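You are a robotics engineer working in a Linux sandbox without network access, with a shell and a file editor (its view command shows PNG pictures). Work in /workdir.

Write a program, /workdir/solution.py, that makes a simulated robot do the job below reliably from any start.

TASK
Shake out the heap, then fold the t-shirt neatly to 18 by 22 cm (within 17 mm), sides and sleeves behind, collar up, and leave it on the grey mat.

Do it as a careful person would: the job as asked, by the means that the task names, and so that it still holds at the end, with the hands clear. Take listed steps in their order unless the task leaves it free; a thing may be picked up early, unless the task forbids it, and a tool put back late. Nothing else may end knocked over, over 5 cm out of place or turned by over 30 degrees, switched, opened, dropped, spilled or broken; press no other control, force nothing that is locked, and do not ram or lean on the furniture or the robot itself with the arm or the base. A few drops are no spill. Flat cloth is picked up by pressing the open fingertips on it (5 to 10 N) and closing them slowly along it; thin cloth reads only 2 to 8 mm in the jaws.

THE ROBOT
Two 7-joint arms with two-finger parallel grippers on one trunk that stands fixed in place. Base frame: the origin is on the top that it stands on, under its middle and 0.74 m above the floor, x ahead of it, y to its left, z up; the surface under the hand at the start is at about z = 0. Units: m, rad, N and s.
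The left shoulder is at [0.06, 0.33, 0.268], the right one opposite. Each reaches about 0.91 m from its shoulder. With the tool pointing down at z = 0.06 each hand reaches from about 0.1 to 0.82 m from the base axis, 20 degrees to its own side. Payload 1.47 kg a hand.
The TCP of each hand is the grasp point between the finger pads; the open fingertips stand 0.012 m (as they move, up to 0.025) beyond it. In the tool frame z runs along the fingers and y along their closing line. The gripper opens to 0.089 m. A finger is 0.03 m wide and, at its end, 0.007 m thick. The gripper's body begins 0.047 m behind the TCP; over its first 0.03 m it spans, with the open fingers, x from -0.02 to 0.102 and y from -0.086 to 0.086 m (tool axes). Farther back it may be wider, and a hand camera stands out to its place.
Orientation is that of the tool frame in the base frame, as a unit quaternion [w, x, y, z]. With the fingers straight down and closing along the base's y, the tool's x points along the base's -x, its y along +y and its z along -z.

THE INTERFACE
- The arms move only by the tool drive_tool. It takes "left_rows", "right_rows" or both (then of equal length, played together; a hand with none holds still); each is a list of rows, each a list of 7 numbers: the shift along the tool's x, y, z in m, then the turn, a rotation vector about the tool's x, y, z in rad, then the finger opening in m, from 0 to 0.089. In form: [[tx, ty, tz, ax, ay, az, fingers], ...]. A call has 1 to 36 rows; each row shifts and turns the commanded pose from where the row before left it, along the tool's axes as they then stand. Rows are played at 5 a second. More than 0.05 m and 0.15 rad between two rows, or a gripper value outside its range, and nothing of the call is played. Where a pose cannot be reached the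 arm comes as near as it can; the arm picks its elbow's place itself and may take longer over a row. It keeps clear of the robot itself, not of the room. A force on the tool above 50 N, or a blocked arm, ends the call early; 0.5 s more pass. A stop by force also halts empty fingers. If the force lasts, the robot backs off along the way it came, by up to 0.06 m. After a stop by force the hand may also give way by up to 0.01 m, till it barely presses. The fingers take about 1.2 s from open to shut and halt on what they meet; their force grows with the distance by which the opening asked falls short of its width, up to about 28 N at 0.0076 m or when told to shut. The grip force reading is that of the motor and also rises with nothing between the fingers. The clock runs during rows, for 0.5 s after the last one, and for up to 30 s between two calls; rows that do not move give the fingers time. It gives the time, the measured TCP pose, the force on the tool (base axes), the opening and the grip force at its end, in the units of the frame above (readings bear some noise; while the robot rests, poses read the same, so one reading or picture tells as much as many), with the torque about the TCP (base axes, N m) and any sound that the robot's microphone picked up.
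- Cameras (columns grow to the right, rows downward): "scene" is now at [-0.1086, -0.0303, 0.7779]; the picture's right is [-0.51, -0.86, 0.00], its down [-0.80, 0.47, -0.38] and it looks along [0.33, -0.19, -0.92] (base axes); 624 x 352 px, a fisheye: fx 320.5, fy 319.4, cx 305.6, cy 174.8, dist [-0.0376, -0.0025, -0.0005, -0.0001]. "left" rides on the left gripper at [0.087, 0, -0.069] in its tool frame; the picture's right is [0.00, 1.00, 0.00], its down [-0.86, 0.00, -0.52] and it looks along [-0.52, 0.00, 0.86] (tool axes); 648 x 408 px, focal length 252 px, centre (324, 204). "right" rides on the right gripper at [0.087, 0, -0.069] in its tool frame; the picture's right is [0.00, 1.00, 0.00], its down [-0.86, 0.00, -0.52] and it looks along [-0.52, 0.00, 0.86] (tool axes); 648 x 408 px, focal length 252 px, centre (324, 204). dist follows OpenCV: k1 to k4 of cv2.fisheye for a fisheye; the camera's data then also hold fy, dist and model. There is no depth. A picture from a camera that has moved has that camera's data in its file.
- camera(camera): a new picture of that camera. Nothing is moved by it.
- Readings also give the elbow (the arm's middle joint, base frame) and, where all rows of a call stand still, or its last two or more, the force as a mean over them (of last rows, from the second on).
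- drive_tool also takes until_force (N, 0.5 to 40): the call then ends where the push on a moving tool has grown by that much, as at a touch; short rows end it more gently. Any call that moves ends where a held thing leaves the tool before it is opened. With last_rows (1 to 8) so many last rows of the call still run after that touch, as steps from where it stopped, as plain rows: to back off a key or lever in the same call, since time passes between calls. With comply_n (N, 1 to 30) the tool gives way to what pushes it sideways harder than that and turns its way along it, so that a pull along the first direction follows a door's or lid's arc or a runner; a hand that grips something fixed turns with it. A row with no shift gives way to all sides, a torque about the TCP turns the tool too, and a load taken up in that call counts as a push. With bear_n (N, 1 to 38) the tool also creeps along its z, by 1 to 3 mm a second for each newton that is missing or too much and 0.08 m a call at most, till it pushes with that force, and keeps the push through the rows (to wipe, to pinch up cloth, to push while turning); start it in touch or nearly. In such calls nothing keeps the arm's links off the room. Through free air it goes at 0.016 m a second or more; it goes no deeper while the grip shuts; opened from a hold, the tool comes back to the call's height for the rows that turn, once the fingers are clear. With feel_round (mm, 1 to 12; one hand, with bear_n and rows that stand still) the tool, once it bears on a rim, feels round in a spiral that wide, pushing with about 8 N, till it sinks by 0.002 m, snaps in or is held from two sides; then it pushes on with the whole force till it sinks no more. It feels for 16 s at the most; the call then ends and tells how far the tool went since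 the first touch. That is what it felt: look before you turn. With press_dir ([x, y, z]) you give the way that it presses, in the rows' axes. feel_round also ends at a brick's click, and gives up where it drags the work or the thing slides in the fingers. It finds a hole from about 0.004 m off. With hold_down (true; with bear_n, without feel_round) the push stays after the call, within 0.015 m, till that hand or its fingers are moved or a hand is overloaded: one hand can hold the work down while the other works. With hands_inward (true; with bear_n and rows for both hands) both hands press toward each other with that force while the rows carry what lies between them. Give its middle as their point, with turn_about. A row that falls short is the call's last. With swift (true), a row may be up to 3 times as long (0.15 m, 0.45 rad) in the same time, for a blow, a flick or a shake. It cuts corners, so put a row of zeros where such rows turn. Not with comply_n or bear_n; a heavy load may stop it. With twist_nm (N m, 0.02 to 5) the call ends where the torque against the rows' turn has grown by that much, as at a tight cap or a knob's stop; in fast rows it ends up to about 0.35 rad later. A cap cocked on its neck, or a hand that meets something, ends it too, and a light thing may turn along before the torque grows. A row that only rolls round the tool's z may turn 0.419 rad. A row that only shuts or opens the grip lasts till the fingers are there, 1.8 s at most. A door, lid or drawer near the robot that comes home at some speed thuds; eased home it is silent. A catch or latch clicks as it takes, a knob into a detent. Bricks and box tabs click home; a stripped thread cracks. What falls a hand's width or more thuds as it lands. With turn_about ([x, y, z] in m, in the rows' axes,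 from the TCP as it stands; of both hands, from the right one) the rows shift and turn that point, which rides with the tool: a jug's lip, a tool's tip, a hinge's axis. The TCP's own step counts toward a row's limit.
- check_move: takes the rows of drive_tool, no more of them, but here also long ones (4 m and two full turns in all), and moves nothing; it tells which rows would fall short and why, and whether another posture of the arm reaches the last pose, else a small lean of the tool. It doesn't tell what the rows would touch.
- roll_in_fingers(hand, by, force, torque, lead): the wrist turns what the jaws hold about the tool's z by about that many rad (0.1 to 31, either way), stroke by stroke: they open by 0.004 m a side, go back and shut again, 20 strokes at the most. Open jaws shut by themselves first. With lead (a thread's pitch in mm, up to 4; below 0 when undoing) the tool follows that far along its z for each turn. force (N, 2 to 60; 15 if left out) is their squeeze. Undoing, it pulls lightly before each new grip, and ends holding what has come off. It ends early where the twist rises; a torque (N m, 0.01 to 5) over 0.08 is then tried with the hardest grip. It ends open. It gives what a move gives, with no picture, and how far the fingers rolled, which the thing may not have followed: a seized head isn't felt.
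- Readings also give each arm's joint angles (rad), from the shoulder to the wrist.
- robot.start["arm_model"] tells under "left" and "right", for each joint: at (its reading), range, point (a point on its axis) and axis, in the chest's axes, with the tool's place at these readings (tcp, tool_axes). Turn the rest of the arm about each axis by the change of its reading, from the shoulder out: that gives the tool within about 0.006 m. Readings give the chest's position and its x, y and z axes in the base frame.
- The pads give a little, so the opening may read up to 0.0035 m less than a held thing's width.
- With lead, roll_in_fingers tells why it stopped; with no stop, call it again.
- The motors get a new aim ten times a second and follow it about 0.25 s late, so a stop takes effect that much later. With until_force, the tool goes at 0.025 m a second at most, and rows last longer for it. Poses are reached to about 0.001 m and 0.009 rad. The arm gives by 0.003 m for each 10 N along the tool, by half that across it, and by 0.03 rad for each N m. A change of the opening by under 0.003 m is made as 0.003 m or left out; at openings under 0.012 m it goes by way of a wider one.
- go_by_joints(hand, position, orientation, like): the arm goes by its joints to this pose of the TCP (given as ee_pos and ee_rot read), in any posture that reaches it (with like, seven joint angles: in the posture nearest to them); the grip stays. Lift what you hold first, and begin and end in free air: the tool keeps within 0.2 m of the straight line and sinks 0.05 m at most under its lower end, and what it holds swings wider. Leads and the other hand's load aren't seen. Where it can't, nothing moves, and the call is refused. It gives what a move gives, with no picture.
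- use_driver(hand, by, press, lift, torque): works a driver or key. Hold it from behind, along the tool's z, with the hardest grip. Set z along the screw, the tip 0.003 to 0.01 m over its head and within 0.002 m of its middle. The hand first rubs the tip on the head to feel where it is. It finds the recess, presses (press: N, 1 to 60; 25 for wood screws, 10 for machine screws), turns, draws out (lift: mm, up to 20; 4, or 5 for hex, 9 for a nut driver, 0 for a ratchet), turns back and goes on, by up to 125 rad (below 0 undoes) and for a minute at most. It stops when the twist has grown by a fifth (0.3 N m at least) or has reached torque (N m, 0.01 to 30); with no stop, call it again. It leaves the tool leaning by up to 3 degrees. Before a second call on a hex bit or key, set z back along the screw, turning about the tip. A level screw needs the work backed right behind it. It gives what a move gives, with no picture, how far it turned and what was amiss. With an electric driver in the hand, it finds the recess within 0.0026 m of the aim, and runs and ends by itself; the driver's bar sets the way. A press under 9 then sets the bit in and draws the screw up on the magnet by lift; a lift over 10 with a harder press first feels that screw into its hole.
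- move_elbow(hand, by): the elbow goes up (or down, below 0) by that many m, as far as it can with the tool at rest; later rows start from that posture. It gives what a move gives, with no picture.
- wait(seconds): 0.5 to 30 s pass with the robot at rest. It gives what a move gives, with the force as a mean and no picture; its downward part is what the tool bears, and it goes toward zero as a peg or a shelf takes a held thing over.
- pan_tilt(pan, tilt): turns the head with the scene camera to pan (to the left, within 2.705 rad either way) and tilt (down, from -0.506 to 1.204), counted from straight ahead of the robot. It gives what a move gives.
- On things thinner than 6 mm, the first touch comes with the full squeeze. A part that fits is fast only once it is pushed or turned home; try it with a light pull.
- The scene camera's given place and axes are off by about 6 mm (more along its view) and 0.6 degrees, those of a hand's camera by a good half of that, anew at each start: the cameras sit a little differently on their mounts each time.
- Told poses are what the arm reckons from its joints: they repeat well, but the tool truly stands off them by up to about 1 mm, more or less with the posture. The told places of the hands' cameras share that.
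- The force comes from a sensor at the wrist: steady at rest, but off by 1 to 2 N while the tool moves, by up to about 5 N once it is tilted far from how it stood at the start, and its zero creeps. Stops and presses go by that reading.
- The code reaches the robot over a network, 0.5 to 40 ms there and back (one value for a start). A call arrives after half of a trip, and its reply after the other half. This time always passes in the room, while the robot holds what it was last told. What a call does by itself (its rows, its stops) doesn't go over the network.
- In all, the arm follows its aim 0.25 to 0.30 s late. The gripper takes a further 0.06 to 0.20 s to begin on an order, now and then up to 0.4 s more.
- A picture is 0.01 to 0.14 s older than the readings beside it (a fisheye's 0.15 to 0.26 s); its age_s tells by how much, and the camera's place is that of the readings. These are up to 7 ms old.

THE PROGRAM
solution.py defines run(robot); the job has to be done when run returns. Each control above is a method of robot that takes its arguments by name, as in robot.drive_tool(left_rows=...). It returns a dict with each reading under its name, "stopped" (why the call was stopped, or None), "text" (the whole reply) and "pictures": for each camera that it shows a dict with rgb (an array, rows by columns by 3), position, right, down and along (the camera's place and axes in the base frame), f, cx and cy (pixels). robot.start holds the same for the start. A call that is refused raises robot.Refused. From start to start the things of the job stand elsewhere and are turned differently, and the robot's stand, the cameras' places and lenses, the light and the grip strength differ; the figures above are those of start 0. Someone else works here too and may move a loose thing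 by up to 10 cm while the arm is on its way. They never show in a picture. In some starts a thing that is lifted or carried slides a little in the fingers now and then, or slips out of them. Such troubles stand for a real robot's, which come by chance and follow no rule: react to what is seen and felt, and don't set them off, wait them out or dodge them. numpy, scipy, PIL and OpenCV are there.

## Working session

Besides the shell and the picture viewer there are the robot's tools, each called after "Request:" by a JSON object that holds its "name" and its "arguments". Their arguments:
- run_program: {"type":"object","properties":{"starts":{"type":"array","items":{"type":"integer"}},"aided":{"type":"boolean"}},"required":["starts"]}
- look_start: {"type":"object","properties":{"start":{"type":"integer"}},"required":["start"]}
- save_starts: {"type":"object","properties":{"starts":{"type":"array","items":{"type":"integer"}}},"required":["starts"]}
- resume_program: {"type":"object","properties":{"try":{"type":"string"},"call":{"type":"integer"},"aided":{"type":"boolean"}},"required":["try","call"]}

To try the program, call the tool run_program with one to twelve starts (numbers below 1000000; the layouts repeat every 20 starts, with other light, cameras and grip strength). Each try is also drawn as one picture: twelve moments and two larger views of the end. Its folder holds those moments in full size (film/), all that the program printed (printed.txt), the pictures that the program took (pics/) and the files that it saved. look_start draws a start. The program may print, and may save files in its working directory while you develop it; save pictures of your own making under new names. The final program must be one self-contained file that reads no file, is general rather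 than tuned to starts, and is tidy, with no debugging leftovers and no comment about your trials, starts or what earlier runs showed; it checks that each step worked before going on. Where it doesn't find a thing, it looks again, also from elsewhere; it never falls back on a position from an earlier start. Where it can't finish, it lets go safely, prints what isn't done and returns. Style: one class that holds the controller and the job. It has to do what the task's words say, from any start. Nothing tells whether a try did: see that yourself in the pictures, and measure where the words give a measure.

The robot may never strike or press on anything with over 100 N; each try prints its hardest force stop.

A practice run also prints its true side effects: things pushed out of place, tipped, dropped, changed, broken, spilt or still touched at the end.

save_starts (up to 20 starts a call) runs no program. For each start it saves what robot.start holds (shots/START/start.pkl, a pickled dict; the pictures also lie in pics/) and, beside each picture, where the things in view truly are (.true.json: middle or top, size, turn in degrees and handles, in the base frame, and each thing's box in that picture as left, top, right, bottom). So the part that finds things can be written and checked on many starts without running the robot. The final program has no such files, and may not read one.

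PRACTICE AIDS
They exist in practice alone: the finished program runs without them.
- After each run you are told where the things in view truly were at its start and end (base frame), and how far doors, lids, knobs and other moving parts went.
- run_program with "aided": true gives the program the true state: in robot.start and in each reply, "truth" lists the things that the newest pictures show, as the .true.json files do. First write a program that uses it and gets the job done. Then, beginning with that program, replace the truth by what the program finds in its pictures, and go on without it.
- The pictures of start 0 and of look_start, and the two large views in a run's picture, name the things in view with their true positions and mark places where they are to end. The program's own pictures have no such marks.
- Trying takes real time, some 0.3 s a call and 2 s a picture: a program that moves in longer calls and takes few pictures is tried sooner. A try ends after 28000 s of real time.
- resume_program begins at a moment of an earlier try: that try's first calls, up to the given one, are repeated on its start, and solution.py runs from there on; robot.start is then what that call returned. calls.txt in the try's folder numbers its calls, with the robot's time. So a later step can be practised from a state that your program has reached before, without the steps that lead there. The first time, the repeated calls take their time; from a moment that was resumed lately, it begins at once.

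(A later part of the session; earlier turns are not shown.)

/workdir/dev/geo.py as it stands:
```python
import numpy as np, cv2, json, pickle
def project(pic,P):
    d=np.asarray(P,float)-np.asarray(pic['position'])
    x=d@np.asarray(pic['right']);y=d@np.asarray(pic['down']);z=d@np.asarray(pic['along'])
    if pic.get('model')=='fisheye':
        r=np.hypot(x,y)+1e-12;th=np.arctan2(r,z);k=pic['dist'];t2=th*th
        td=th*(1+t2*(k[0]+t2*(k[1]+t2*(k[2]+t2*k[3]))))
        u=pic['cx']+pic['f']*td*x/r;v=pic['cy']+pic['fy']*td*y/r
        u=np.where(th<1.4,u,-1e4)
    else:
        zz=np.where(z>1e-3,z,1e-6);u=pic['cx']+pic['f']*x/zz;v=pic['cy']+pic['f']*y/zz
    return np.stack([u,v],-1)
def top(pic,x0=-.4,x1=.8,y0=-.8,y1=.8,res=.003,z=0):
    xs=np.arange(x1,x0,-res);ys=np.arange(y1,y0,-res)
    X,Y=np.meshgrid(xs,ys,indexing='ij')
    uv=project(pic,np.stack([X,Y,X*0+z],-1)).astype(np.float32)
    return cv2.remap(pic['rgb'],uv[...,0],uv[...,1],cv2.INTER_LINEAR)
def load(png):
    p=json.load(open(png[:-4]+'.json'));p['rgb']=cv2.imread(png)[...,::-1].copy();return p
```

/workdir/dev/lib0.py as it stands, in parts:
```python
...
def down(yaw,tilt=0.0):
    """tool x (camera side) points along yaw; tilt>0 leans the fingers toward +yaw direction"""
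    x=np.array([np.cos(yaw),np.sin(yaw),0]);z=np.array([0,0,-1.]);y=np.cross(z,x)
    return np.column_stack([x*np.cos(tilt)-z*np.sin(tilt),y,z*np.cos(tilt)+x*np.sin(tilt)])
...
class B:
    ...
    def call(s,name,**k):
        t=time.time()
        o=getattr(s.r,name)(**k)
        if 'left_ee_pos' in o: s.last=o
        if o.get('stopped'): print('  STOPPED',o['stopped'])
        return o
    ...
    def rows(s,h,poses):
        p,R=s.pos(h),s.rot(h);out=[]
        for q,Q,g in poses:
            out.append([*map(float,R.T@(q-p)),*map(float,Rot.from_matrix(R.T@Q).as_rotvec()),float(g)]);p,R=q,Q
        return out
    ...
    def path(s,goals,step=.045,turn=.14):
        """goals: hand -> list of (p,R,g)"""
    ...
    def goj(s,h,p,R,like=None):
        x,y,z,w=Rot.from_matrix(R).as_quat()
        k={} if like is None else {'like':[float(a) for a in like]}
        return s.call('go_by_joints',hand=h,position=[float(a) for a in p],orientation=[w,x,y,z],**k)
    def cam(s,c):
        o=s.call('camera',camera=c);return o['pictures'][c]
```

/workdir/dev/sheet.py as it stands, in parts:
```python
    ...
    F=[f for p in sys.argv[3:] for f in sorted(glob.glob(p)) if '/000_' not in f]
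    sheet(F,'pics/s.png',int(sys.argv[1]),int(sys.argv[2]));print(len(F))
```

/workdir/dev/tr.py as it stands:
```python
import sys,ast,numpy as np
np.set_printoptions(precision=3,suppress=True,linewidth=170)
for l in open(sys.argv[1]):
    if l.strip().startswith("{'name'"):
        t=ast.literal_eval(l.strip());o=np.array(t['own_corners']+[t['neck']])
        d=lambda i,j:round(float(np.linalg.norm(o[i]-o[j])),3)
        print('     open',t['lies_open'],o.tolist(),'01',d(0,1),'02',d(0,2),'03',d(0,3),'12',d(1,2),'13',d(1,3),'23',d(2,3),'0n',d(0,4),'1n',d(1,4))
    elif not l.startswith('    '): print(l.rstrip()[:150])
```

View /workdir/pics/l2.png

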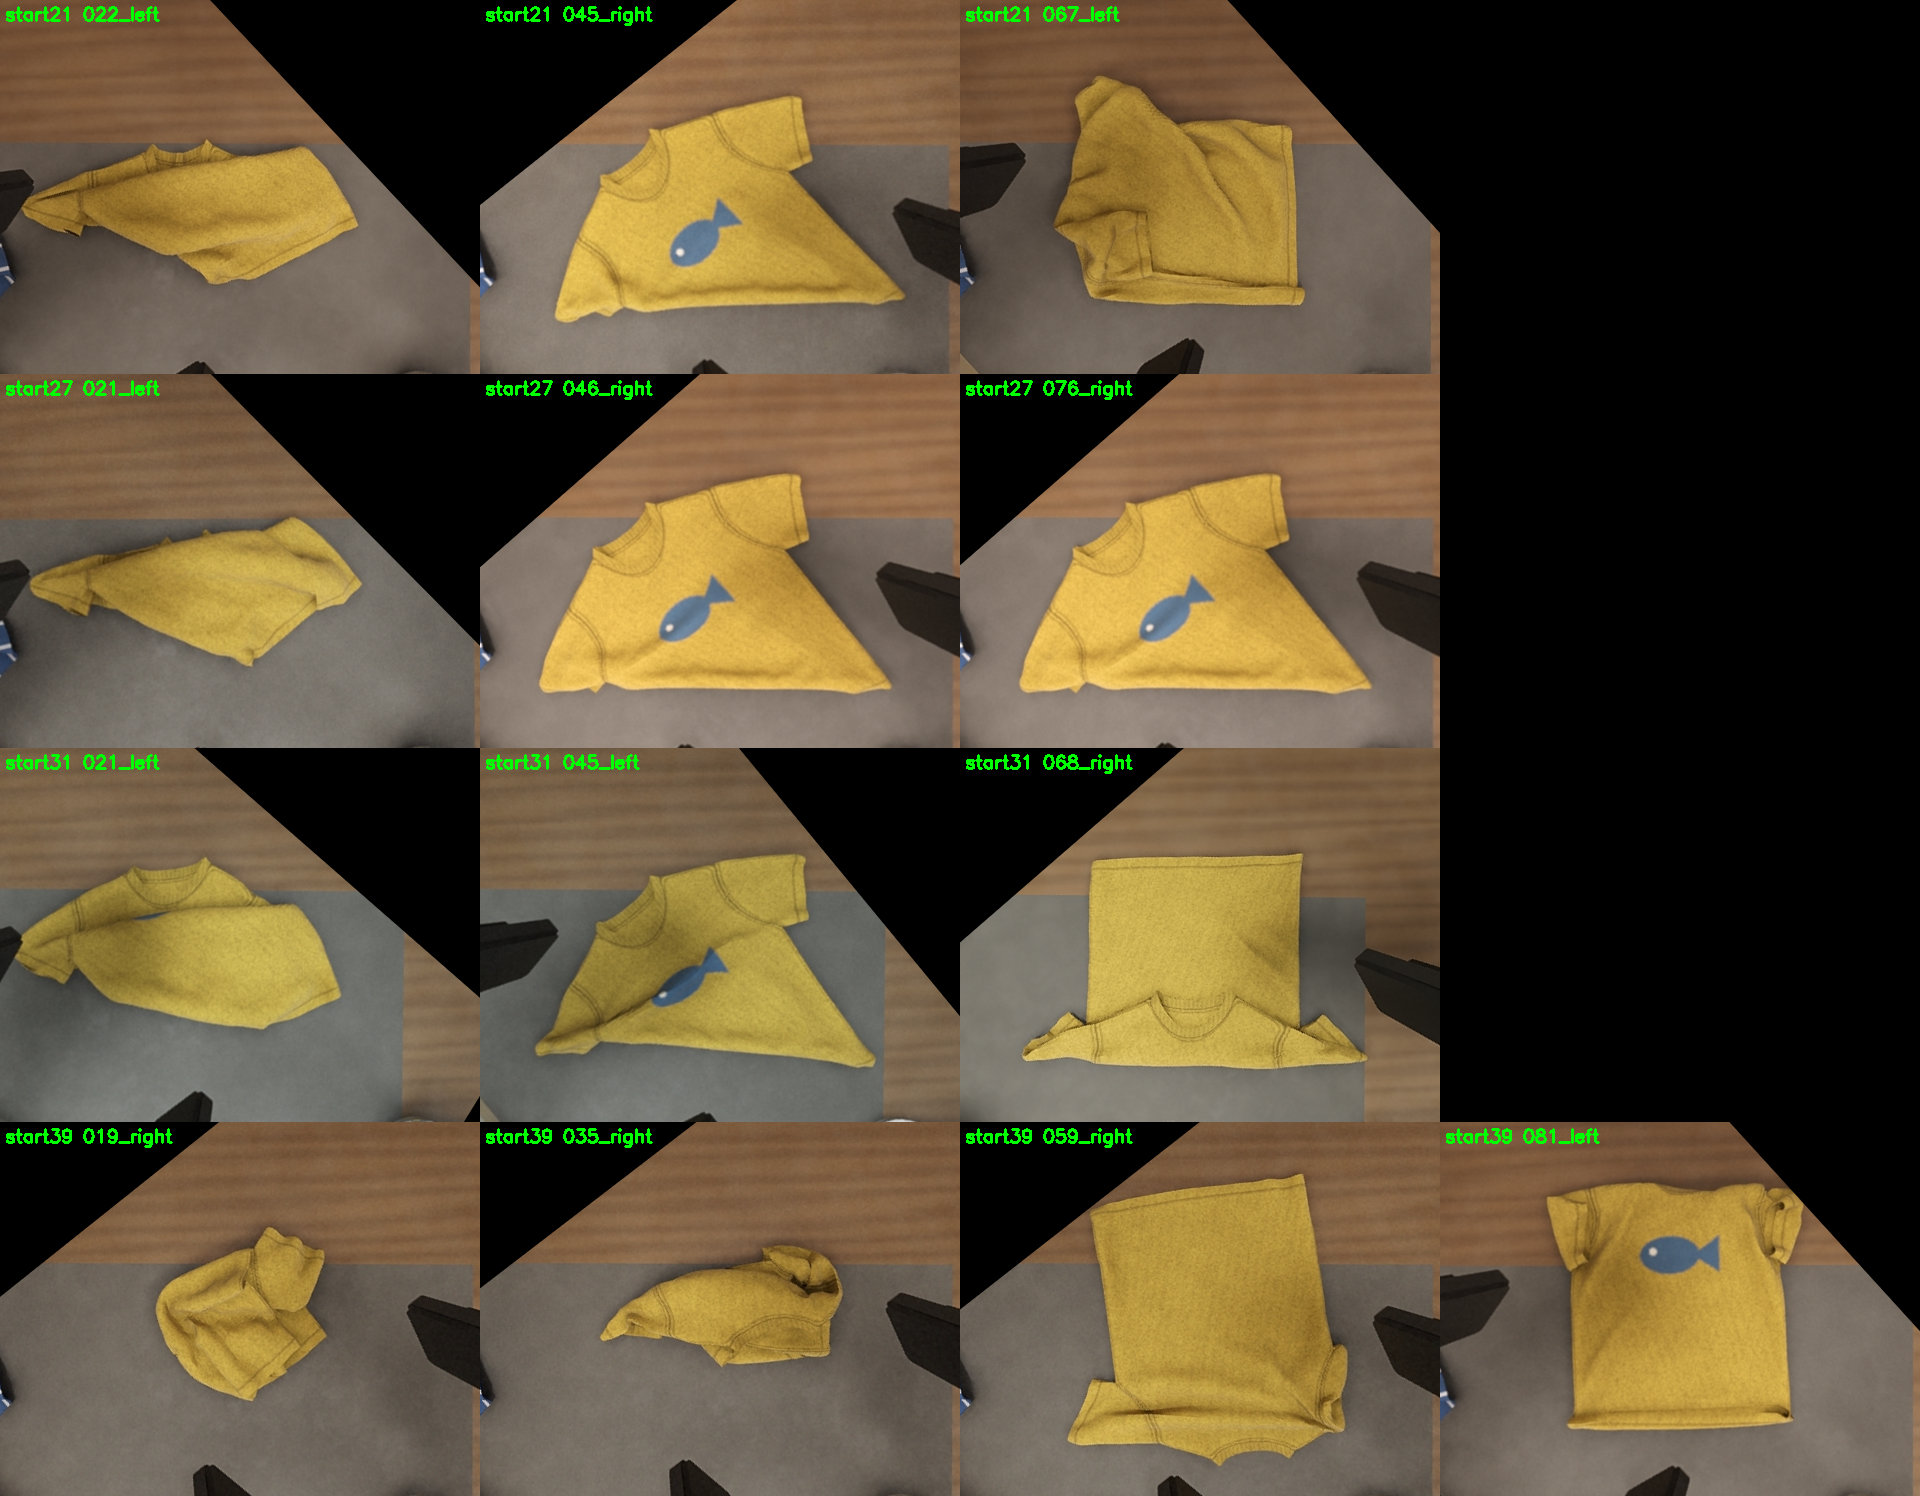

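View /workdir/pics/l1.png

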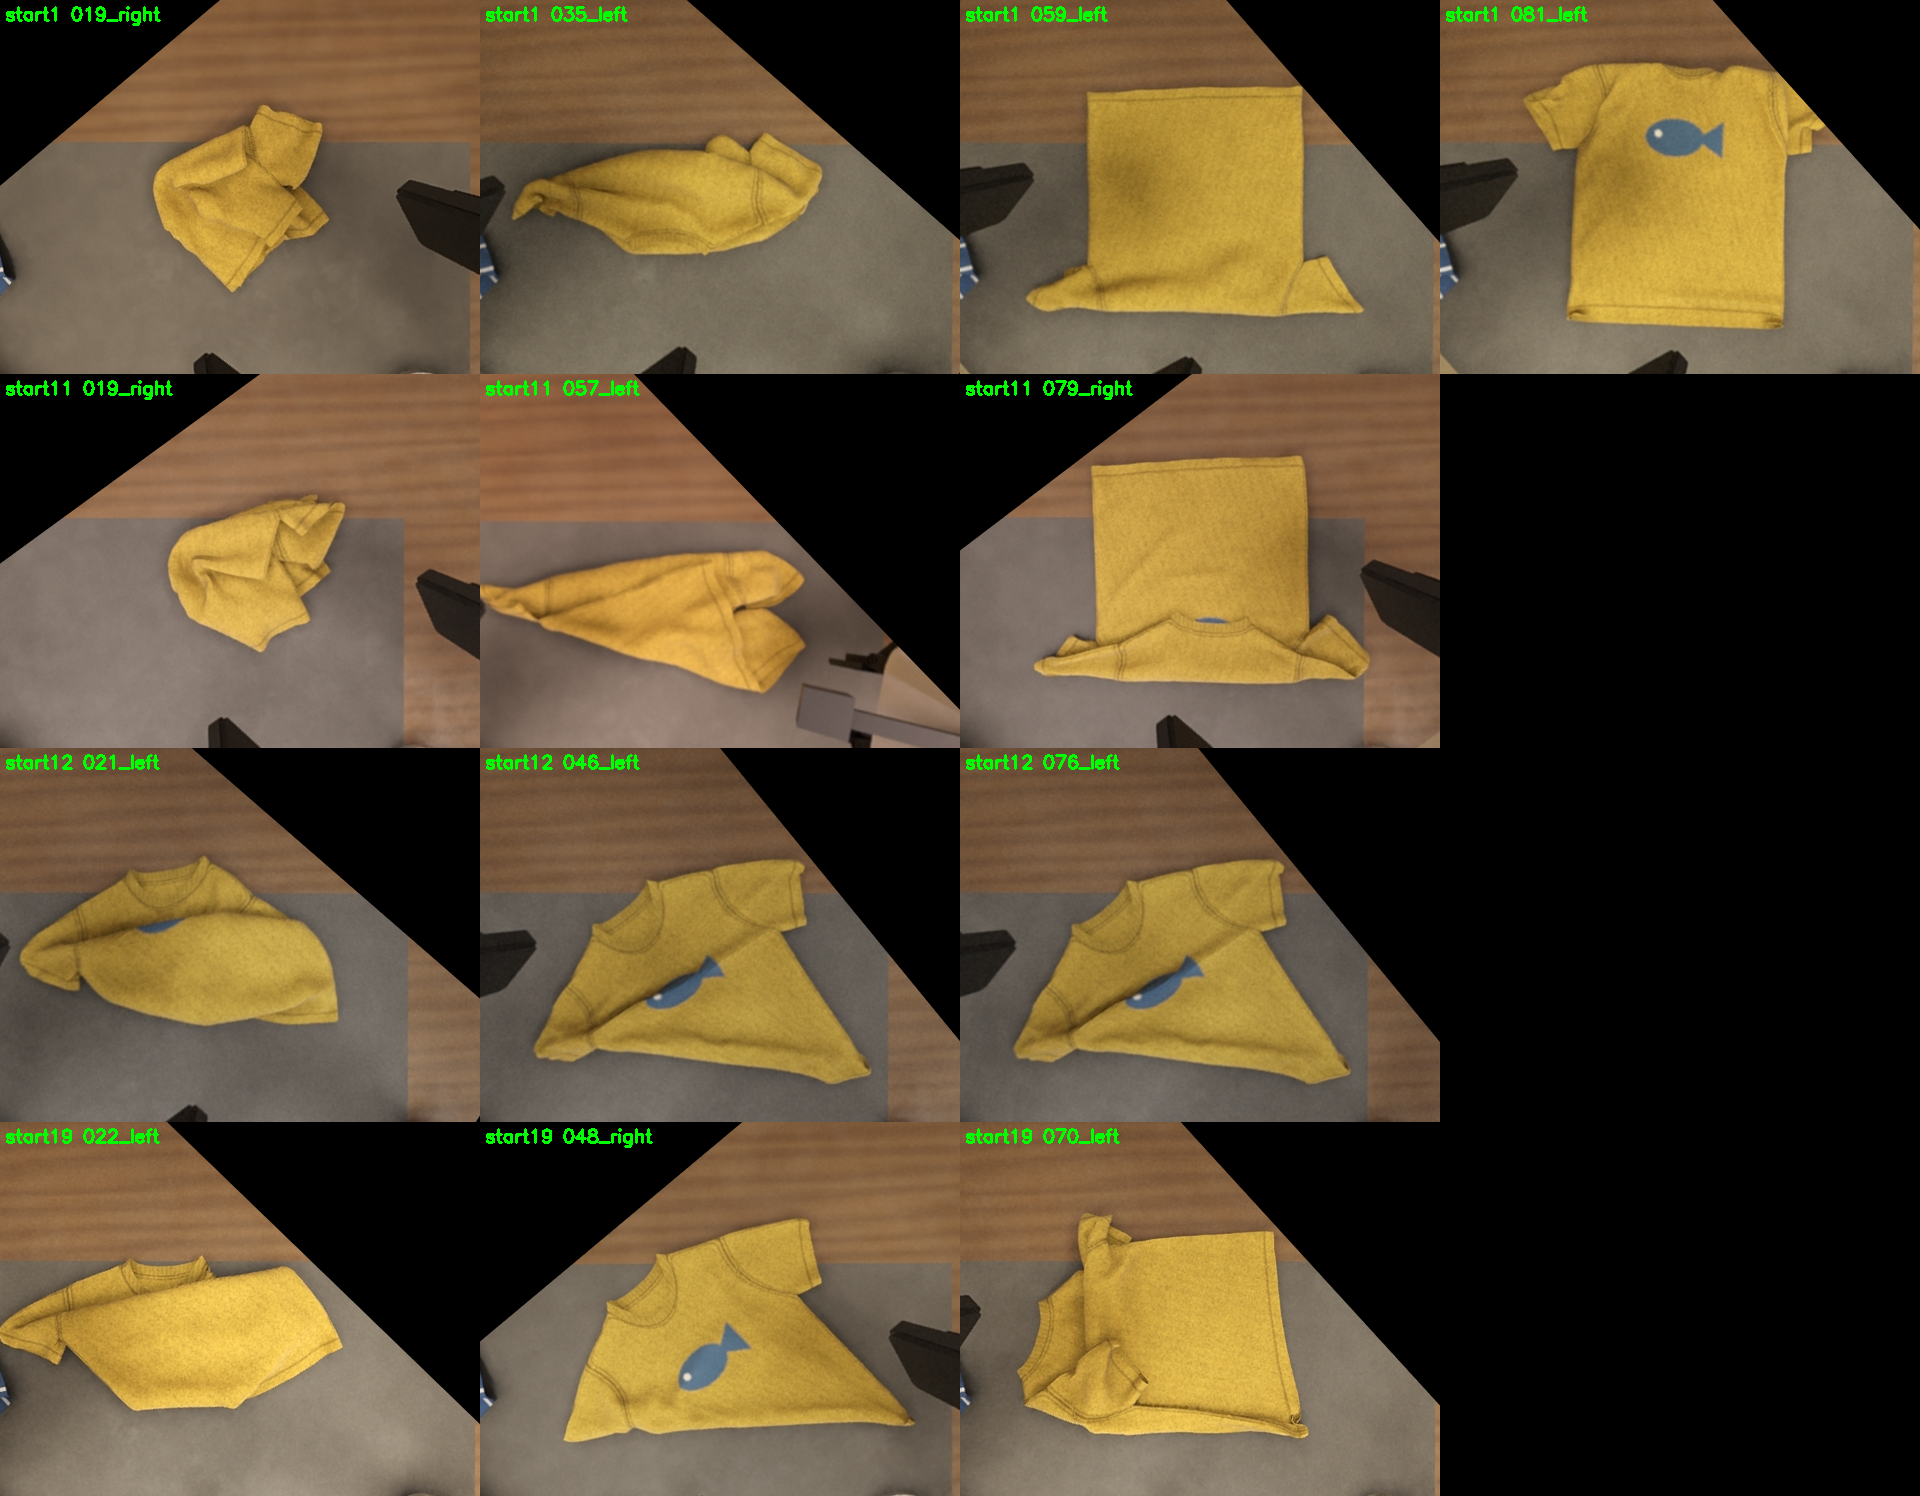

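```bash
cd /workdir && cat dev/maps.py; python3 - <<'E'
import json,pickle
for s in range(20):
    st=pickle.load(open(f'shots/{s}/start.pkl','rb'))
    T={}
    for c in('scene','left','right'):
        for t in json.load(open(f'shots/{s}/pics/000_{c}.true.json'))['things']: T[t['name']]=t
    print(s,st['head pan, tilt'],{k:(v.get('centre') or v.get('top') or v.get('middle'),v.get('yaw',v.get('turn'))) for k,v in T.items()})
print(st.keys())
print(st['text'][:3000] if 'text' in st else '')
E
```

```text
from geo import *
ims=[]
for i in range(20):
    d=pickle.load(open(f'../shots/{i}/start.pkl','rb'))
    res=.004
    im=top(d['pictures']['scene'],res=res)[...,::-1].copy()
    px=lambda p:(int((.8-p[1])/res),int((.8-p[0])/res))
    T={}
    for c in ['scene','left','right']:
        for t in json.load(open(f'../shots/{i}/pics/000_{c}.true.json'))['things']: T[t['name']]=t
    s=T.get('yellow t-shirt');m=T.get('grey mat')
    print(i,s and (s['centre'],s['top_z'],s['lies_open']),m and (m['top'],m['size'],m['yaw']),list(T),d['left_ee_pos'],d['right_ee_pos'],d['pictures']['scene']['position'])
    if s: cv2.circle(im,px(s['centre']),5,(0,0,255),-1)
    for x in np.arange(-.4,.8,.2): cv2.line(im,px((x,.8)),px((x,-.8)),(80,80,80),1)
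    for y in np.arange(-.8,.8,.2): cv2.line(im,px((-.4,y)),px((.8,y)),(80,80,80),1)
    if m:
        a=np.radians(m['yaw']);R=np.array([[np.cos(a),-np.sin(a)],[np.sin(a),np.cos(a)]])
        q=[px(np.array(m['top'][:2])+R@(np.array(m['size'])*k/2)) for k in [(1,1),(1,-1),(-1,-1),(-1,1)]]
        cv2.polylines(im,[np.array(q)],True,(0,255,0))
    cv2.putText(im,str(i),(5,25),0,1,(0,255,0),2);ims.append(im)
cv2.imwrite('../pics/top.png',np.vstack([np.hstack(ims[j*4:j*4+4]) for j in range(5)]))
0 [-0.534, 1.18] {'yellow t-shirt': ([0.405, 0.359, 0.032], None)}
1 [-0.014, 1.201] {'grey mat': ([0.195, 0.02, 0.0], -90.0), 'yellow t-shirt': ([0.336, -0.485, 0.032], None)}
2 [-0.478, 1.201] {'grey mat': ([0.131, -0.018, 0.0], 45.0), 'yellow t-shirt': ([0.364, 0.407, 0.032], None)}
3 [-0.073, 1.089] {'grey mat': ([0.145, -0.13, 0.0], -90.0), 'yellow t-shirt': ([0.197, -0.62, 0.032], None)}
4 [-0.127, 1.201] {'grey mat': ([-0.011, -0.088, 0.0], 45.0), 'yellow t-shirt': ([0.323, 0.336, 0.032], None)}
5 [-0.25, 1.201] {'grey mat': ([0.202, 0.053, 0.0], 45.0), 'yellow t-shirt': ([0.478, 0.517, 0.032], None)}
6 [-0.335, 1.201] {'grey mat': ([0.195, -0.08, 0.0], -90.0), 'yellow t-shirt': ([0.308, -0.606, 0.032], None)}
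7 [-0.155, 0.935] {'grey mat': ([0.195, 0.02, 0.0], -90.0), 'yellow t-shirt': ([0.333, -0.463, 0.032], None)}
8 [-0.452, 1.201] {'grey mat': ([0.195, 0.02, 0.0], -90.0), 'yellow t-shirt': ([0.24, -0.442, 0.032], None)}
9 [-0.269, 1.253] {'grey mat': ([0.131, 0.053, 0.0], 45.0), 'yellow t-shirt': ([0.37, 0.47, 0.032], None)}
10 [-0.431, 1.201] {'grey mat': ([0.131, 0.053, 0.0], 45.0), 'yellow t-shirt': ([0.383, 0.498, 0.032], None)}
11 [0.22, 1.201] {'grey mat': ([0.195, 0.12, 0.0], -90.0), 'yellow t-shirt': ([0.312, -0.377, 0.032], None)}
12 [-0.096, 1.201] {'grey mat': ([0.195, 0.12, 0.0], -90.0), 'yellow t-shirt': ([0.339, -0.371, 0.032], None)}
13 [-0.339, 1.201] {'grey mat': ([0.131, 0.053, 0.0], 45.0), 'yellow t-shirt': ([0.404, 0.534, 0.032], None)}
14 [-0.428, 1.201] {'grey mat': ([0.06, -0.088, 0.0], 45.0), 'yellow t-shirt': ([0.303, 0.33, 0.032], None)}
15 [-0.206, 1.201] {'grey mat': ([0.131, 0.053, 0.0], 45.0), 'yellow t-shirt': ([0.416, 0.545, 0.032], None)}
16 [-0.127, 1.201] {'grey mat': ([0.06, -0.088, 0.0], 45.0), 'yellow t-shirt': ([0.359, 0.391, 0.032], None)}
17 [-0.333, 1.201] {'grey mat': ([0.131, -0.018, 0.0], 45.0), 'yellow t-shirt': ([0.391, 0.45, 0.032], None)}
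18 [-0.651, 1.201] {'grey mat': ([-0.011, -0.088, 0.0], 45.0), 'yellow t-shirt': ([0.335, 0.353, 0.032], None)}
19 [0.117, 1.201] {'grey mat': ([0.195, 0.02, 0.0], -90.0), 'yellow t-shirt': ([0.349, -0.516, 0.032], None)}
dict_keys(['stopped', 'text', 'time', 'left_ee_pos', 'left_ee_rot', 'left_ft_force', 'left_wrist_torque', 'left_opening', 'left_grasp_force', 'left_joint angles', 'left_elbow', 'right_ee_pos', 'right_ee_rot', 'right_ft_force', 'right_wrist_torque', 'right_opening', 'right_grasp_force', 'right_joint angles', 'right_elbow', 'chest position', 'chest axes', 'head pan, tilt', 'pictures', 'arm_model'])
time: 0.0
left_ee_pos: [0.4626, -0.0212, 0.246]
left_ee_rot: [0.0, 0.001, 1.0, 0.0]
left_ft_force: [0.0, 0.0, 0.0]
left_wrist_torque: [0.0, 0.0, 0.0]
left_opening: 0.0888
left_grasp_force: 0.0
left_joint angles: [0.545, 0.206, 0.19, 1.738, -0.042, 1.201, -2.396]
left_elbow: [0.1499, 0.264, 0.5438]
right_ee_pos: [0.3575, -0.4607, 0.3398]
right_ee_rot: [0.0, 0.001, 1.0, 0.001]
right_ft_force: [0.0, 0.0, 0.0]
right_wrist_torque: [0.0, 0.0, 0.0]
right_opening: 0.0888
right_grasp_force: 0.0
right_joint angles: [-0.974, -0.579, 0.407, 2.197, 0.22, 1.489, 2.496]
right_elbow: [0.0099, -0.219, 0.5401]
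chest position: [0.0001, -0.0001, 0.2679]
chest axes: [[1.0, -0.0004, 0.0], [0.0004, 1.0, 0.0], [0.0, 0.0, 1.0]]
head pan, tilt: [0.117, 1.201]
```

```bash
cd /workdir && cat > dev/t.py <<'E'
import sys;sys.path.insert(0,'dev')
from geo import *
from scipy import ndimage as ndi
np.set_printoptions(precision=3,suppress=True,linewidth=170)
def yellow(rgb):
    L=np.log(cv2.GaussianBlur(rgb.astype(np.float32),(0,0),.6)+6);return 2*L[...,1]-L[...,0]-L[...,2]
ims=[]
for f,a,b in [('runs/005_start27/pics/046_right.png',(594-480,549-374),(647-480,502-374)),('runs/005_start19/pics/048_right.png',(607-480,1303-1122),(657-480,1252-1122))]:
    p=load(f);W=lambda q:np.array([.68-q[1]*.0015,.3-q[0]*.0015]);a,b=W(a),W(b);c=(a+b)/2;ex=(b-a)/np.linalg.norm(b-a);ey=np.array([-ex[1],ex[0]]);print(np.linalg.norm(a-b))
    res=.0007;X,Y=np.meshgrid(np.arange(-.3,.3,res),np.arange(.46,.15,-res))
    P=c+X[...,None]*ex+(Y[...,None]-.435)*ey
    uv=project(p,np.concatenate([P,X[...,None]*0+.005],-1)).astype(np.float32)
    im=cv2.remap(p['rgb'],uv[...,0],uv[...,1],cv2.INTER_CUBIC)[...,::-1].copy()
    for x in np.arange(-.3,.3,.05): cv2.line(im,(int((x+.3)/res),0),(int((x+.3)/res),1000),(255,255,255));cv2.putText(im,'%.2f'%x,(int((x+.3)/res),12),0,.4,(255,255,255))
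    for y in np.arange(.15,.46,.05): cv2.line(im,(0,int((.46-y)/res)),(1000,int((.46-y)/res)),(255,255,255));cv2.putText(im,'%.2f'%y,(0,int((.46-y)/res)),0,.4,(255,255,255))
    ims.append(im)
cv2.imwrite('pics/s.png',np.vstack(ims))
E
python3 dev/t.py; python3 dev/tr.py runs/005_start27/printed.txt | grep -A1 look; python3 dev/tr.py runs/005_start1/printed.txt | grep -A1 look;python3 dev/tr.py runs/005_start39/printed.txt | grep -A1 look; sed -n 40,50p runs/005_start27/calls.txt | cut -c1-200
```

```text
0.10625676449054902
0.10713192801401458
look t=36.7 real=319
     open 0.4 [[0.298, -0.055, 0.004], [0.367, -0.233, 0.004], [0.381, -0.187, 0.021], [0.368, 0.233, 0.011], [0.42, 0.027, 0.012]] 01 0.191 02 0.157 03 0.296 12 0.051 13 0.466 23 0.42 0n 0.147 1n 0.265
--
look t=70.7 real=621
     open 0.71 [[0.355, -0.084, 0.002], [0.219, -0.314, 0.004], [0.527, -0.165, 0.008], [0.215, 0.186, 0.013], [0.444, 0.075, 0.002]] 01 0.267 02 0.19 03 0.304 12 0.342 13 0.5 23 0.47 0n 0.182 1n 0.449
--
look t=108.2 real=702
     open 0.71 [[0.355, -0.084, 0.002], [0.219, -0.314, 0.004], [0.527, -0.165, 0.008], [0.215, 0.186, 0.013], [0.444, 0.075, 0.002]] 01 0.267 02 0.19 03 0.304 12 0.342 13 0.5 23 0.47 0n 0.182 1n 0.449
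look t=30.3 real=261
     open 0.29 [[0.325, -0.133, 0.011], [0.37, -0.152, 0.022], [0.477, -0.183, 0.006], [0.356, -0.182, 0.001], [0.475, -0.13, 0.008]] 01 0.05 02 0.16 03 0.059 12 0.113 13 0.039 23 0.121 0n 0.15 1n 0.108
--
look t=56.5 real=505
     open 0.37 [[0.389, 0.0, 0.002], [0.383, -0.19, 0.002], [0.419, -0.205, 0.012], [0.362, 0.235, 0.021], [0.32, 0.02, 0.027]] 01 0.19 02 0.207 03 0.237 12 0.04 13 0.426 23 0.444 0n 0.076 1n 0.221
--
look t=94.8 real=865
     open 0.77 [[0.538, 0.111, 0.011], [0.548, -0.209, 0.002], [0.214, -0.293, 0.003], [0.229, 0.188, 0.007], [0.242, -0.062, 0.002]] 01 0.32 02 0.518 03 0.318 12 0.344 13 0.509 23 0.481 0n 0.343 1n 0.339
--
look t=129.0 real=1102
     open 0.88 [[0.207, 0.105, 0.02], [0.198, -0.207, 0.017], [0.516, -0.286, 0.004], [0.528, 0.162, 0.011], [0.545, -0.066, 0.002]] 01 0.312 02 0.499 03 0.326 12 0.328 13 0.495 23 0.448 0n 0.379 1n 0.375
look t=30.3 real=256
     open 0.27 [[0.307, -0.13, 0.014], [0.345, -0.148, 0.008], [0.469, -0.183, 0.006], [0.366, -0.175, 0.001], [0.464, -0.13, 0.007]] 01 0.042 02 0.171 03 0.075 12 0.129 13 0.035 23 0.103 0n 0.157 1n 0.12
--
look t=54.7 real=477
     open 0.26 [[0.339, -0.219, 0.019], [0.343, -0.081, 0.049], [0.482, -0.137, 0.001], [0.362, 0.094, 0.009], [0.369, -0.13, 0.043]] 01 0.141 02 0.166 03 0.314 12 0.157 13 0.181 23 0.26 0n 0.097 1n 0.056
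--
look t=91.8 real=839
     open 0.86 [[0.542, 0.1, 0.003], [0.592, -0.212, 0.009], [0.317, -0.253, 0.001], [0.21, 0.112, 0.016], [0.187, -0.141, 0.002]] 01 0.316 02 0.419 03 0.332 12 0.278 13 0.501 23 0.381 0n 0.429 1n 0.411
--
look t=129.1 real=1078
     open 0.77 [[0.241, 0.101, 0.014], [0.25, -0.216, 0.022], [0.552, -0.206, 0.037], [0.546, 0.085, 0.02], [0.543, -0.058, 0.002]] 01 0.317 02 0.438 03 0.305 12 0.303 13 0.422 23 0.292 0n 0.342 1n 0.333
40 77.6 s drive_tool
41 78.6 s drive_tool
42 81.0 s drive_tool
43 83.2 s drive_tool
44 83.3 s camera
45 86.4 s drive_tool
46 87.2 s drive_tool
47 88.0 s drive_tool
48 88.8 s drive_tool
49 89.6 s drive_tool
50 90.3 s drive_tool
```

View /workdir/pics/s.png

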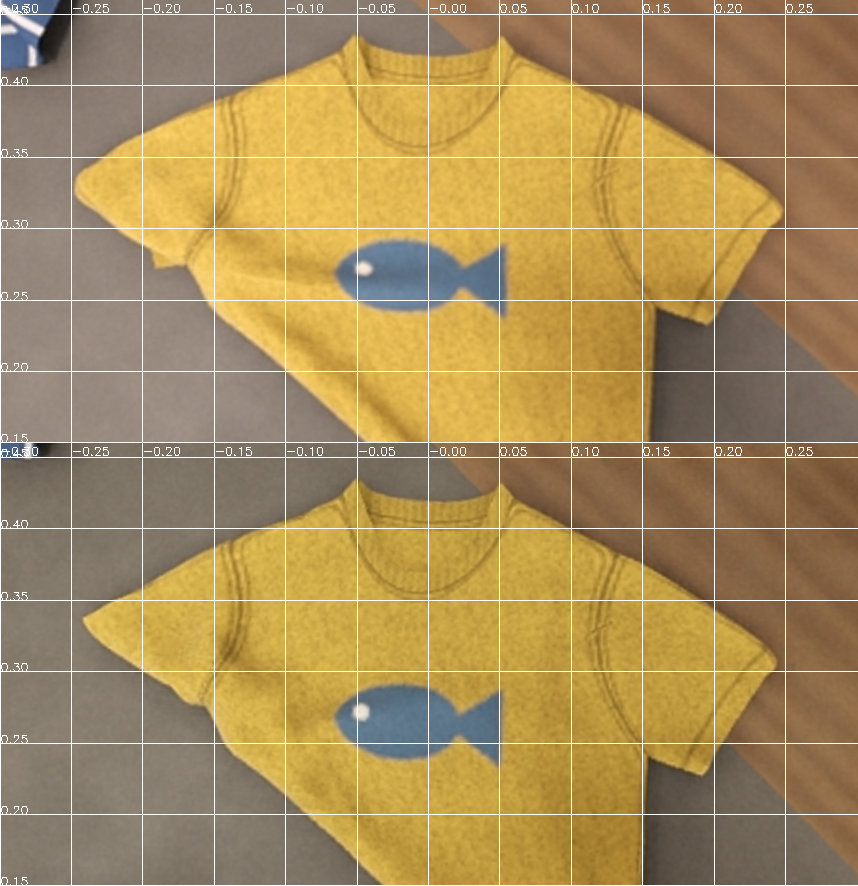

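```bash
cd /workdir && cat > dev/e4.py <<'E'
import json
def run(robot):
    b=B(robot);b.call('pan_tilt',pan=0,tilt=.95)
    for h,s in(('left',1),('right',-1)): b.goj(h,[.33,s*.36,.46],down(0,.45),[0,0,0,1.2,0,1.2,0])
    T={}
    for c in('scene','left','right'):
        b.cam(c)
        for t in b.last.get('truth',[]):T[t['name']]=t
    json.dump(T,open('truth.json','w'))
    f=open('log.txt','w');print(b.last['text'],file=f)
    for h,s in(('left',1),):
      for r in(.12,.15,.18,.21):
        for tl in(0,-.2,-.4,-.6):
          for rel in(0,1.57):
            az=-s*.7;p=np.array([.06+r*np.cos(az),s*.33+r*np.sin(az),.03]);R=down(az,tl)@Rot.from_euler('z',rel).as_matrix()
            q=np.array([.06+.3*np.cos(az),s*.33+.3*np.sin(az),.15])
            o=robot.check_move(**{h+'_rows':b.rows(h,[(q,R,.04),(p+[0,0,.1],R,.04),(p,R,.04)])})
            print(r,tl,rel,o['text'].replace('\n',' | ')[:330],file=f)
    f.close()
E
cat dev/lib0.py dev/e4.py > solution.py
```

```text
(no output)
```

Request:
{"name": "run_program", "arguments": {"starts": [0,1,2,3,4,5,6,8,9,11,14,18], "aided": true}}

```text
start 0: the program ran to its end; ended at 8 s after 38 calls; force stops 0; side effects: none; picture: runs/006_start0/film.png
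truly, at the start (base frame, m): yellow t-shirt middle [0.405, 0.359, 0.032], its own corners (two of the hem, then the upper outer ends) [[0.363, 0.291, 0.001], [0.399, 0.355, 0.001], [0.514, 0.34, 0.001], [0.311, 0.359, 0.001]], the middle of its top edge [0.473, 0.413, 0.005], 20% lying open
truly, at the end (base frame, m): yellow t-shirt middle [0.405, 0.359, 0.032], its own corners (two of the hem, then the upper outer ends) [[0.363, 0.291, 0.001], [0.399, 0.355, 0.001], [0.514, 0.34, 0.001], [0.311, 0.359, 0.001]], the middle of its top edge [0.473, 0.413, 0.005], 20% lying open

start 1: the program ran to its end; ended at 9 s after 38 calls; force stops 0; side effects: none; picture: runs/006_start1/film.png
truly, at the start (base frame, m): grey mat top [0.195, 0.02, 0.0], turned -90.0 degrees; yellow t-shirt middle [0.336, -0.485, 0.032], its own corners (two of the hem, then the upper outer ends) [[0.345, -0.406, 0.001], [0.339, -0.479, 0.001], [0.228, -0.513, 0.001], [0.421, -0.446, 0.001]], the middle of its top edge [0.295, -0.563, 0.005], 20% lying open
truly, at the end (base frame, m): grey mat top [0.195, 0.02, 0.0], turned -90.0 degrees; yellow t-shirt middle [0.336, -0.485, 0.032], its own corners (two of the hem, then the upper outer ends) [[0.345, -0.406, 0.001], [0.339, -0.479, 0.001], [0.228, -0.513, 0.001], [0.421, -0.446, 0.001]], the middle of its top edge [0.295, -0.563, 0.005], 20% lying open

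start 2: the program ran to its end; ended at 9 s after 38 calls; force stops 0; side effects: none; picture: runs/006_start2/film.png
truly, at the start (base frame, m): grey mat top [0.131, -0.018, 0.0], turned 45.0 degrees; yellow t-shirt middle [0.364, 0.407, 0.032], its own corners (two of the hem, then the upper outer ends) [[0.307, 0.352, 0.001], [0.358, 0.404, 0.001], [0.465, 0.36, 0.001], [0.274, 0.43, 0.001]], the middle of its top edge [0.444, 0.441, 0.005], 21% lying open
truly, at the end (base frame, m): grey mat top [0.131, -0.018, 0.0], turned 45.0 degrees; yellow t-shirt middle [0.364, 0.407, 0.032], its own corners (two of the hem, then the upper outer ends) [[0.307, 0.352, 0.001], [0.358, 0.404, 0.001], [0.465, 0.36, 0.001], [0.274, 0.43, 0.001]], the middle of its top edge [0.444, 0.441, 0.005], 21% lying open

start 3: the program ran to its end; ended at 8 s after 38 calls; force stops 0; side effects: none; picture: runs/006_start3/film.png
truly, at the start (base frame, m): grey mat top [0.145, -0.13, 0.0], turned -90.0 degrees; yellow t-shirt middle [0.197, -0.62, 0.032], its own corners (two of the hem, then the upper outer ends) [[0.181, -0.542, 0.001], [0.198, -0.613, 0.001], [0.103, -0.68, 0.001], [0.265, -0.556, 0.001]], the middle of its top edge [0.183, -0.706, 0.005], 21% lying open
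truly, at the end (base frame, m): grey mat top [0.145, -0.13, 0.0], turned -90.0 degrees; yellow t-shirt middle [0.197, -0.62, 0.032], its own corners (two of the hem, then the upper outer ends) [[0.181, -0.542, 0.001], [0.198, -0.613, 0.001], [0.103, -0.68, 0.001], [0.265, -0.556, 0.001]], the middle of its top edge [0.183, -0.706, 0.005], 21% lying open

start 4: the program ran to its end; ended at 8 s after 38 calls; force stops 0; side effects: none; picture: runs/006_start4/film.png
truly, at the start (base frame, m): grey mat top [-0.011, -0.088, 0.0], turned 45.0 degrees; yellow t-shirt middle [0.323, 0.336, 0.032], its own corners (two of the hem, then the upper outer ends) [[0.264, 0.284, 0.001], [0.317, 0.334, 0.001], [0.422, 0.285, 0.001], [0.234, 0.364, 0.001]], the middle of its top edge [0.405, 0.367, 0.005], 21% lying open
truly, at the end (base frame, m): grey mat top [-0.011, -0.088, 0.0], turned 45.0 degrees; yellow t-shirt middle [0.323, 0.336, 0.032], its own corners (two of the hem, then the upper outer ends) [[0.264, 0.284, 0.001], [0.317, 0.334, 0.001], [0.422, 0.285, 0.001], [0.234, 0.364, 0.001]], the middle of its top edge [0.405, 0.367, 0.005], 21% lying open

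start 5: the program ran to its end; ended at 9 s after 38 calls; force stops 0; side effects: none; picture: runs/006_start5/film.png
truly, at the start (base frame, m): grey mat top [0.202, 0.053, 0.0], turned 45.0 degrees; yellow t-shirt middle [0.478, 0.517, 0.032], its own corners (two of the hem, then the upper outer ends) [[0.407, 0.482, 0.001], [0.471, 0.517, 0.001], [0.56, 0.442, 0.001], [0.4, 0.568, 0.001]], the middle of its top edge [0.565, 0.525, 0.005], 20% lying open
truly, at the end (base frame, m): grey mat top [0.202, 0.053, 0.0], turned 45.0 degrees; yellow t-shirt middle [0.478, 0.517, 0.032], its own corners (two of the hem, then the upper outer ends) [[0.407, 0.482, 0.001], [0.471, 0.517, 0.001], [0.56, 0.442, 0.001], [0.4, 0.568, 0.001]], the middle of its top edge [0.565, 0.525, 0.005], 20% lying open

start 6: the program ran to its end; ended at 9 s after 38 calls; force stops 0; side effects: none; picture: runs/006_start6/film.png
truly, at the start (base frame, m): grey mat top [0.195, -0.08, 0.0], turned -90.0 degrees; yellow t-shirt middle [0.308, -0.606, 0.032], its own corners (two of the hem, then the upper outer ends) [[0.29, -0.528, 0.001], [0.309, -0.599, 0.001], [0.216, -0.668, 0.001], [0.375, -0.54, 0.001]], the middle of its top edge [0.296, -0.692, 0.005], 20% lying open
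truly, at the end (base frame, m): grey mat top [0.195, -0.08, 0.0], turned -90.0 degrees; yellow t-shirt middle [0.308, -0.606, 0.032], its own corners (two of the hem, then the upper outer ends) [[0.29, -0.528, 0.001], [0.309, -0.599, 0.001], [0.216, -0.668, 0.001], [0.375, -0.54, 0.001]], the middle of its top edge [0.296, -0.692, 0.005], 20% lying open; tea towel middle [0.296, 0.333, 0.017], its own corners [[0.334, 0.461, 0.001], [0.306, 0.368, 0.001], [0.186, 0.241, 0.001], [0.399, 0.277, 0.001]], 30% lying open

start 8: the program ran to its end; ended at 10 s after 38 calls; force stops 0; side effects: none; picture: runs/006_start8/film.png
truly, at the start (base frame, m): grey mat top [0.195, 0.02, 0.0], turned -90.0 degrees; yellow t-shirt middle [0.24, -0.442, 0.032], its own corners (two of the hem, then the upper outer ends) [[0.223, -0.364, 0.001], [0.241, -0.435, 0.001], [0.147, -0.502, 0.001], [0.308, -0.377, 0.001]], the middle of its top edge [0.227, -0.528, 0.005], 20% lying open
truly, at the end (base frame, m): grey mat top [0.195, 0.02, 0.0], turned -90.0 degrees; yellow t-shirt middle [0.24, -0.442, 0.032], its own corners (two of the hem, then the upper outer ends) [[0.223, -0.364, 0.001], [0.241, -0.435, 0.001], [0.147, -0.502, 0.001], [0.308, -0.377, 0.001]], the middle of its top edge [0.227, -0.528, 0.005], 20% lying open

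start 9: the program ran to its end; ended at 8 s after 38 calls; force stops 0; side effects: none; picture: runs/006_start9/film.png
truly, at the start (base frame, m): grey mat top [0.131, 0.053, 0.0], turned 45.0 degrees; yellow t-shirt middle [0.37, 0.47, 0.032], its own corners (two of the hem, then the upper outer ends) [[0.324, 0.405, 0.001], [0.364, 0.466, 0.001], [0.478, 0.444, 0.001], [0.276, 0.476, 0.001]], the middle of its top edge [0.442, 0.52, 0.005], 21% lying open
truly, at the end (base frame, m): grey mat top [0.131, 0.053, 0.0], turned 45.0 degrees; yellow t-shirt middle [0.37, 0.47, 0.032], its own corners (two of the hem, then the upper outer ends) [[0.324, 0.405, 0.001], [0.364, 0.466, 0.001], [0.478, 0.444, 0.001], [0.276, 0.476, 0.001]], the middle of its top edge [0.442, 0.52, 0.005], 21% lying open

start 11: the program ran to its end; ended at 9 s after 38 calls; force stops 0; side effects: none; picture: runs/006_start11/film.png
truly, at the start (base frame, m): grey mat top [0.195, 0.12, 0.0], turned -90.0 degrees; yellow t-shirt middle [0.312, -0.377, 0.032], its own corners (two of the hem, then the upper outer ends) [[0.32, -0.298, 0.001], [0.315, -0.371, 0.001], [0.205, -0.407, 0.001], [0.396, -0.336, 0.001]], the middle of its top edge [0.273, -0.455, 0.005], 21% lying open
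truly, at the end (base frame, m): grey mat top [0.195, 0.12, 0.0], turned -90.0 degrees; yellow t-shirt middle [0.312, -0.377, 0.032], its own corners (two of the hem, then the upper outer ends) [[0.32, -0.298, 0.001], [0.315, -0.371, 0.001], [0.205, -0.407, 0.001], [0.396, -0.336, 0.001]], the middle of its top edge [0.273, -0.455, 0.005], 21% lying open

start 14: the program ran to its end; ended at 8 s after 38 calls; force stops 0; side effects: none; picture: runs/006_start14/film.png
truly, at the start (base frame, m): grey mat top [0.06, -0.088, 0.0], turned 45.0 degrees; yellow t-shirt middle [0.303, 0.33, 0.032], its own corners (two of the hem, then the upper outer ends) [[0.28, 0.254, 0.001], [0.299, 0.324, 0.001], [0.414, 0.339, 0.001], [0.212, 0.306, 0.001]], the middle of its top edge [0.356, 0.399, 0.005], 20% lying open
truly, at the end (base frame, m): grey mat top [0.06, -0.088, 0.0], turned 45.0 degrees; yellow t-shirt middle [0.303, 0.33, 0.032], its own corners (two of the hem, then the upper outer ends) [[0.28, 0.254, 0.001], [0.299, 0.324, 0.001], [0.414, 0.339, 0.001], [0.212, 0.306, 0.001]], the middle of its top edge [0.356, 0.399, 0.005], 20% lying open
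  STOPPED stopped (left hand): the arm was blocked (forearm on something outside); the commanded pose is now the measured one

start 18: the program ran to its end; ended at 9 s after 38 calls; force stops 0; side effects: none; picture: runs/006_start18/film.png
truly, at the start (base frame, m): grey mat top [-0.011, -0.088, 0.0], turned 45.0 degrees; yellow t-shirt middle [0.335, 0.353, 0.032], its own corners (two of the hem, then the upper outer ends) [[0.275, 0.3, 0.001], [0.328, 0.351, 0.001], [0.434, 0.303, 0.001], [0.245, 0.381, 0.001]], the middle of its top edge [0.416, 0.385, 0.005], 20% lying open
truly, at the end (base frame, m): grey mat top [-0.011, -0.088, 0.0], turned 45.0 degrees; yellow t-shirt middle [0.335, 0.353, 0.032], its own corners (two of the hem, then the upper outer ends) [[0.275, 0.3, 0.001], [0.328, 0.351, 0.001], [0.434, 0.303, 0.001], [0.245, 0.381, 0.001]], the middle of its top edge [0.416, 0.385, 0.005], 20% lying open
```

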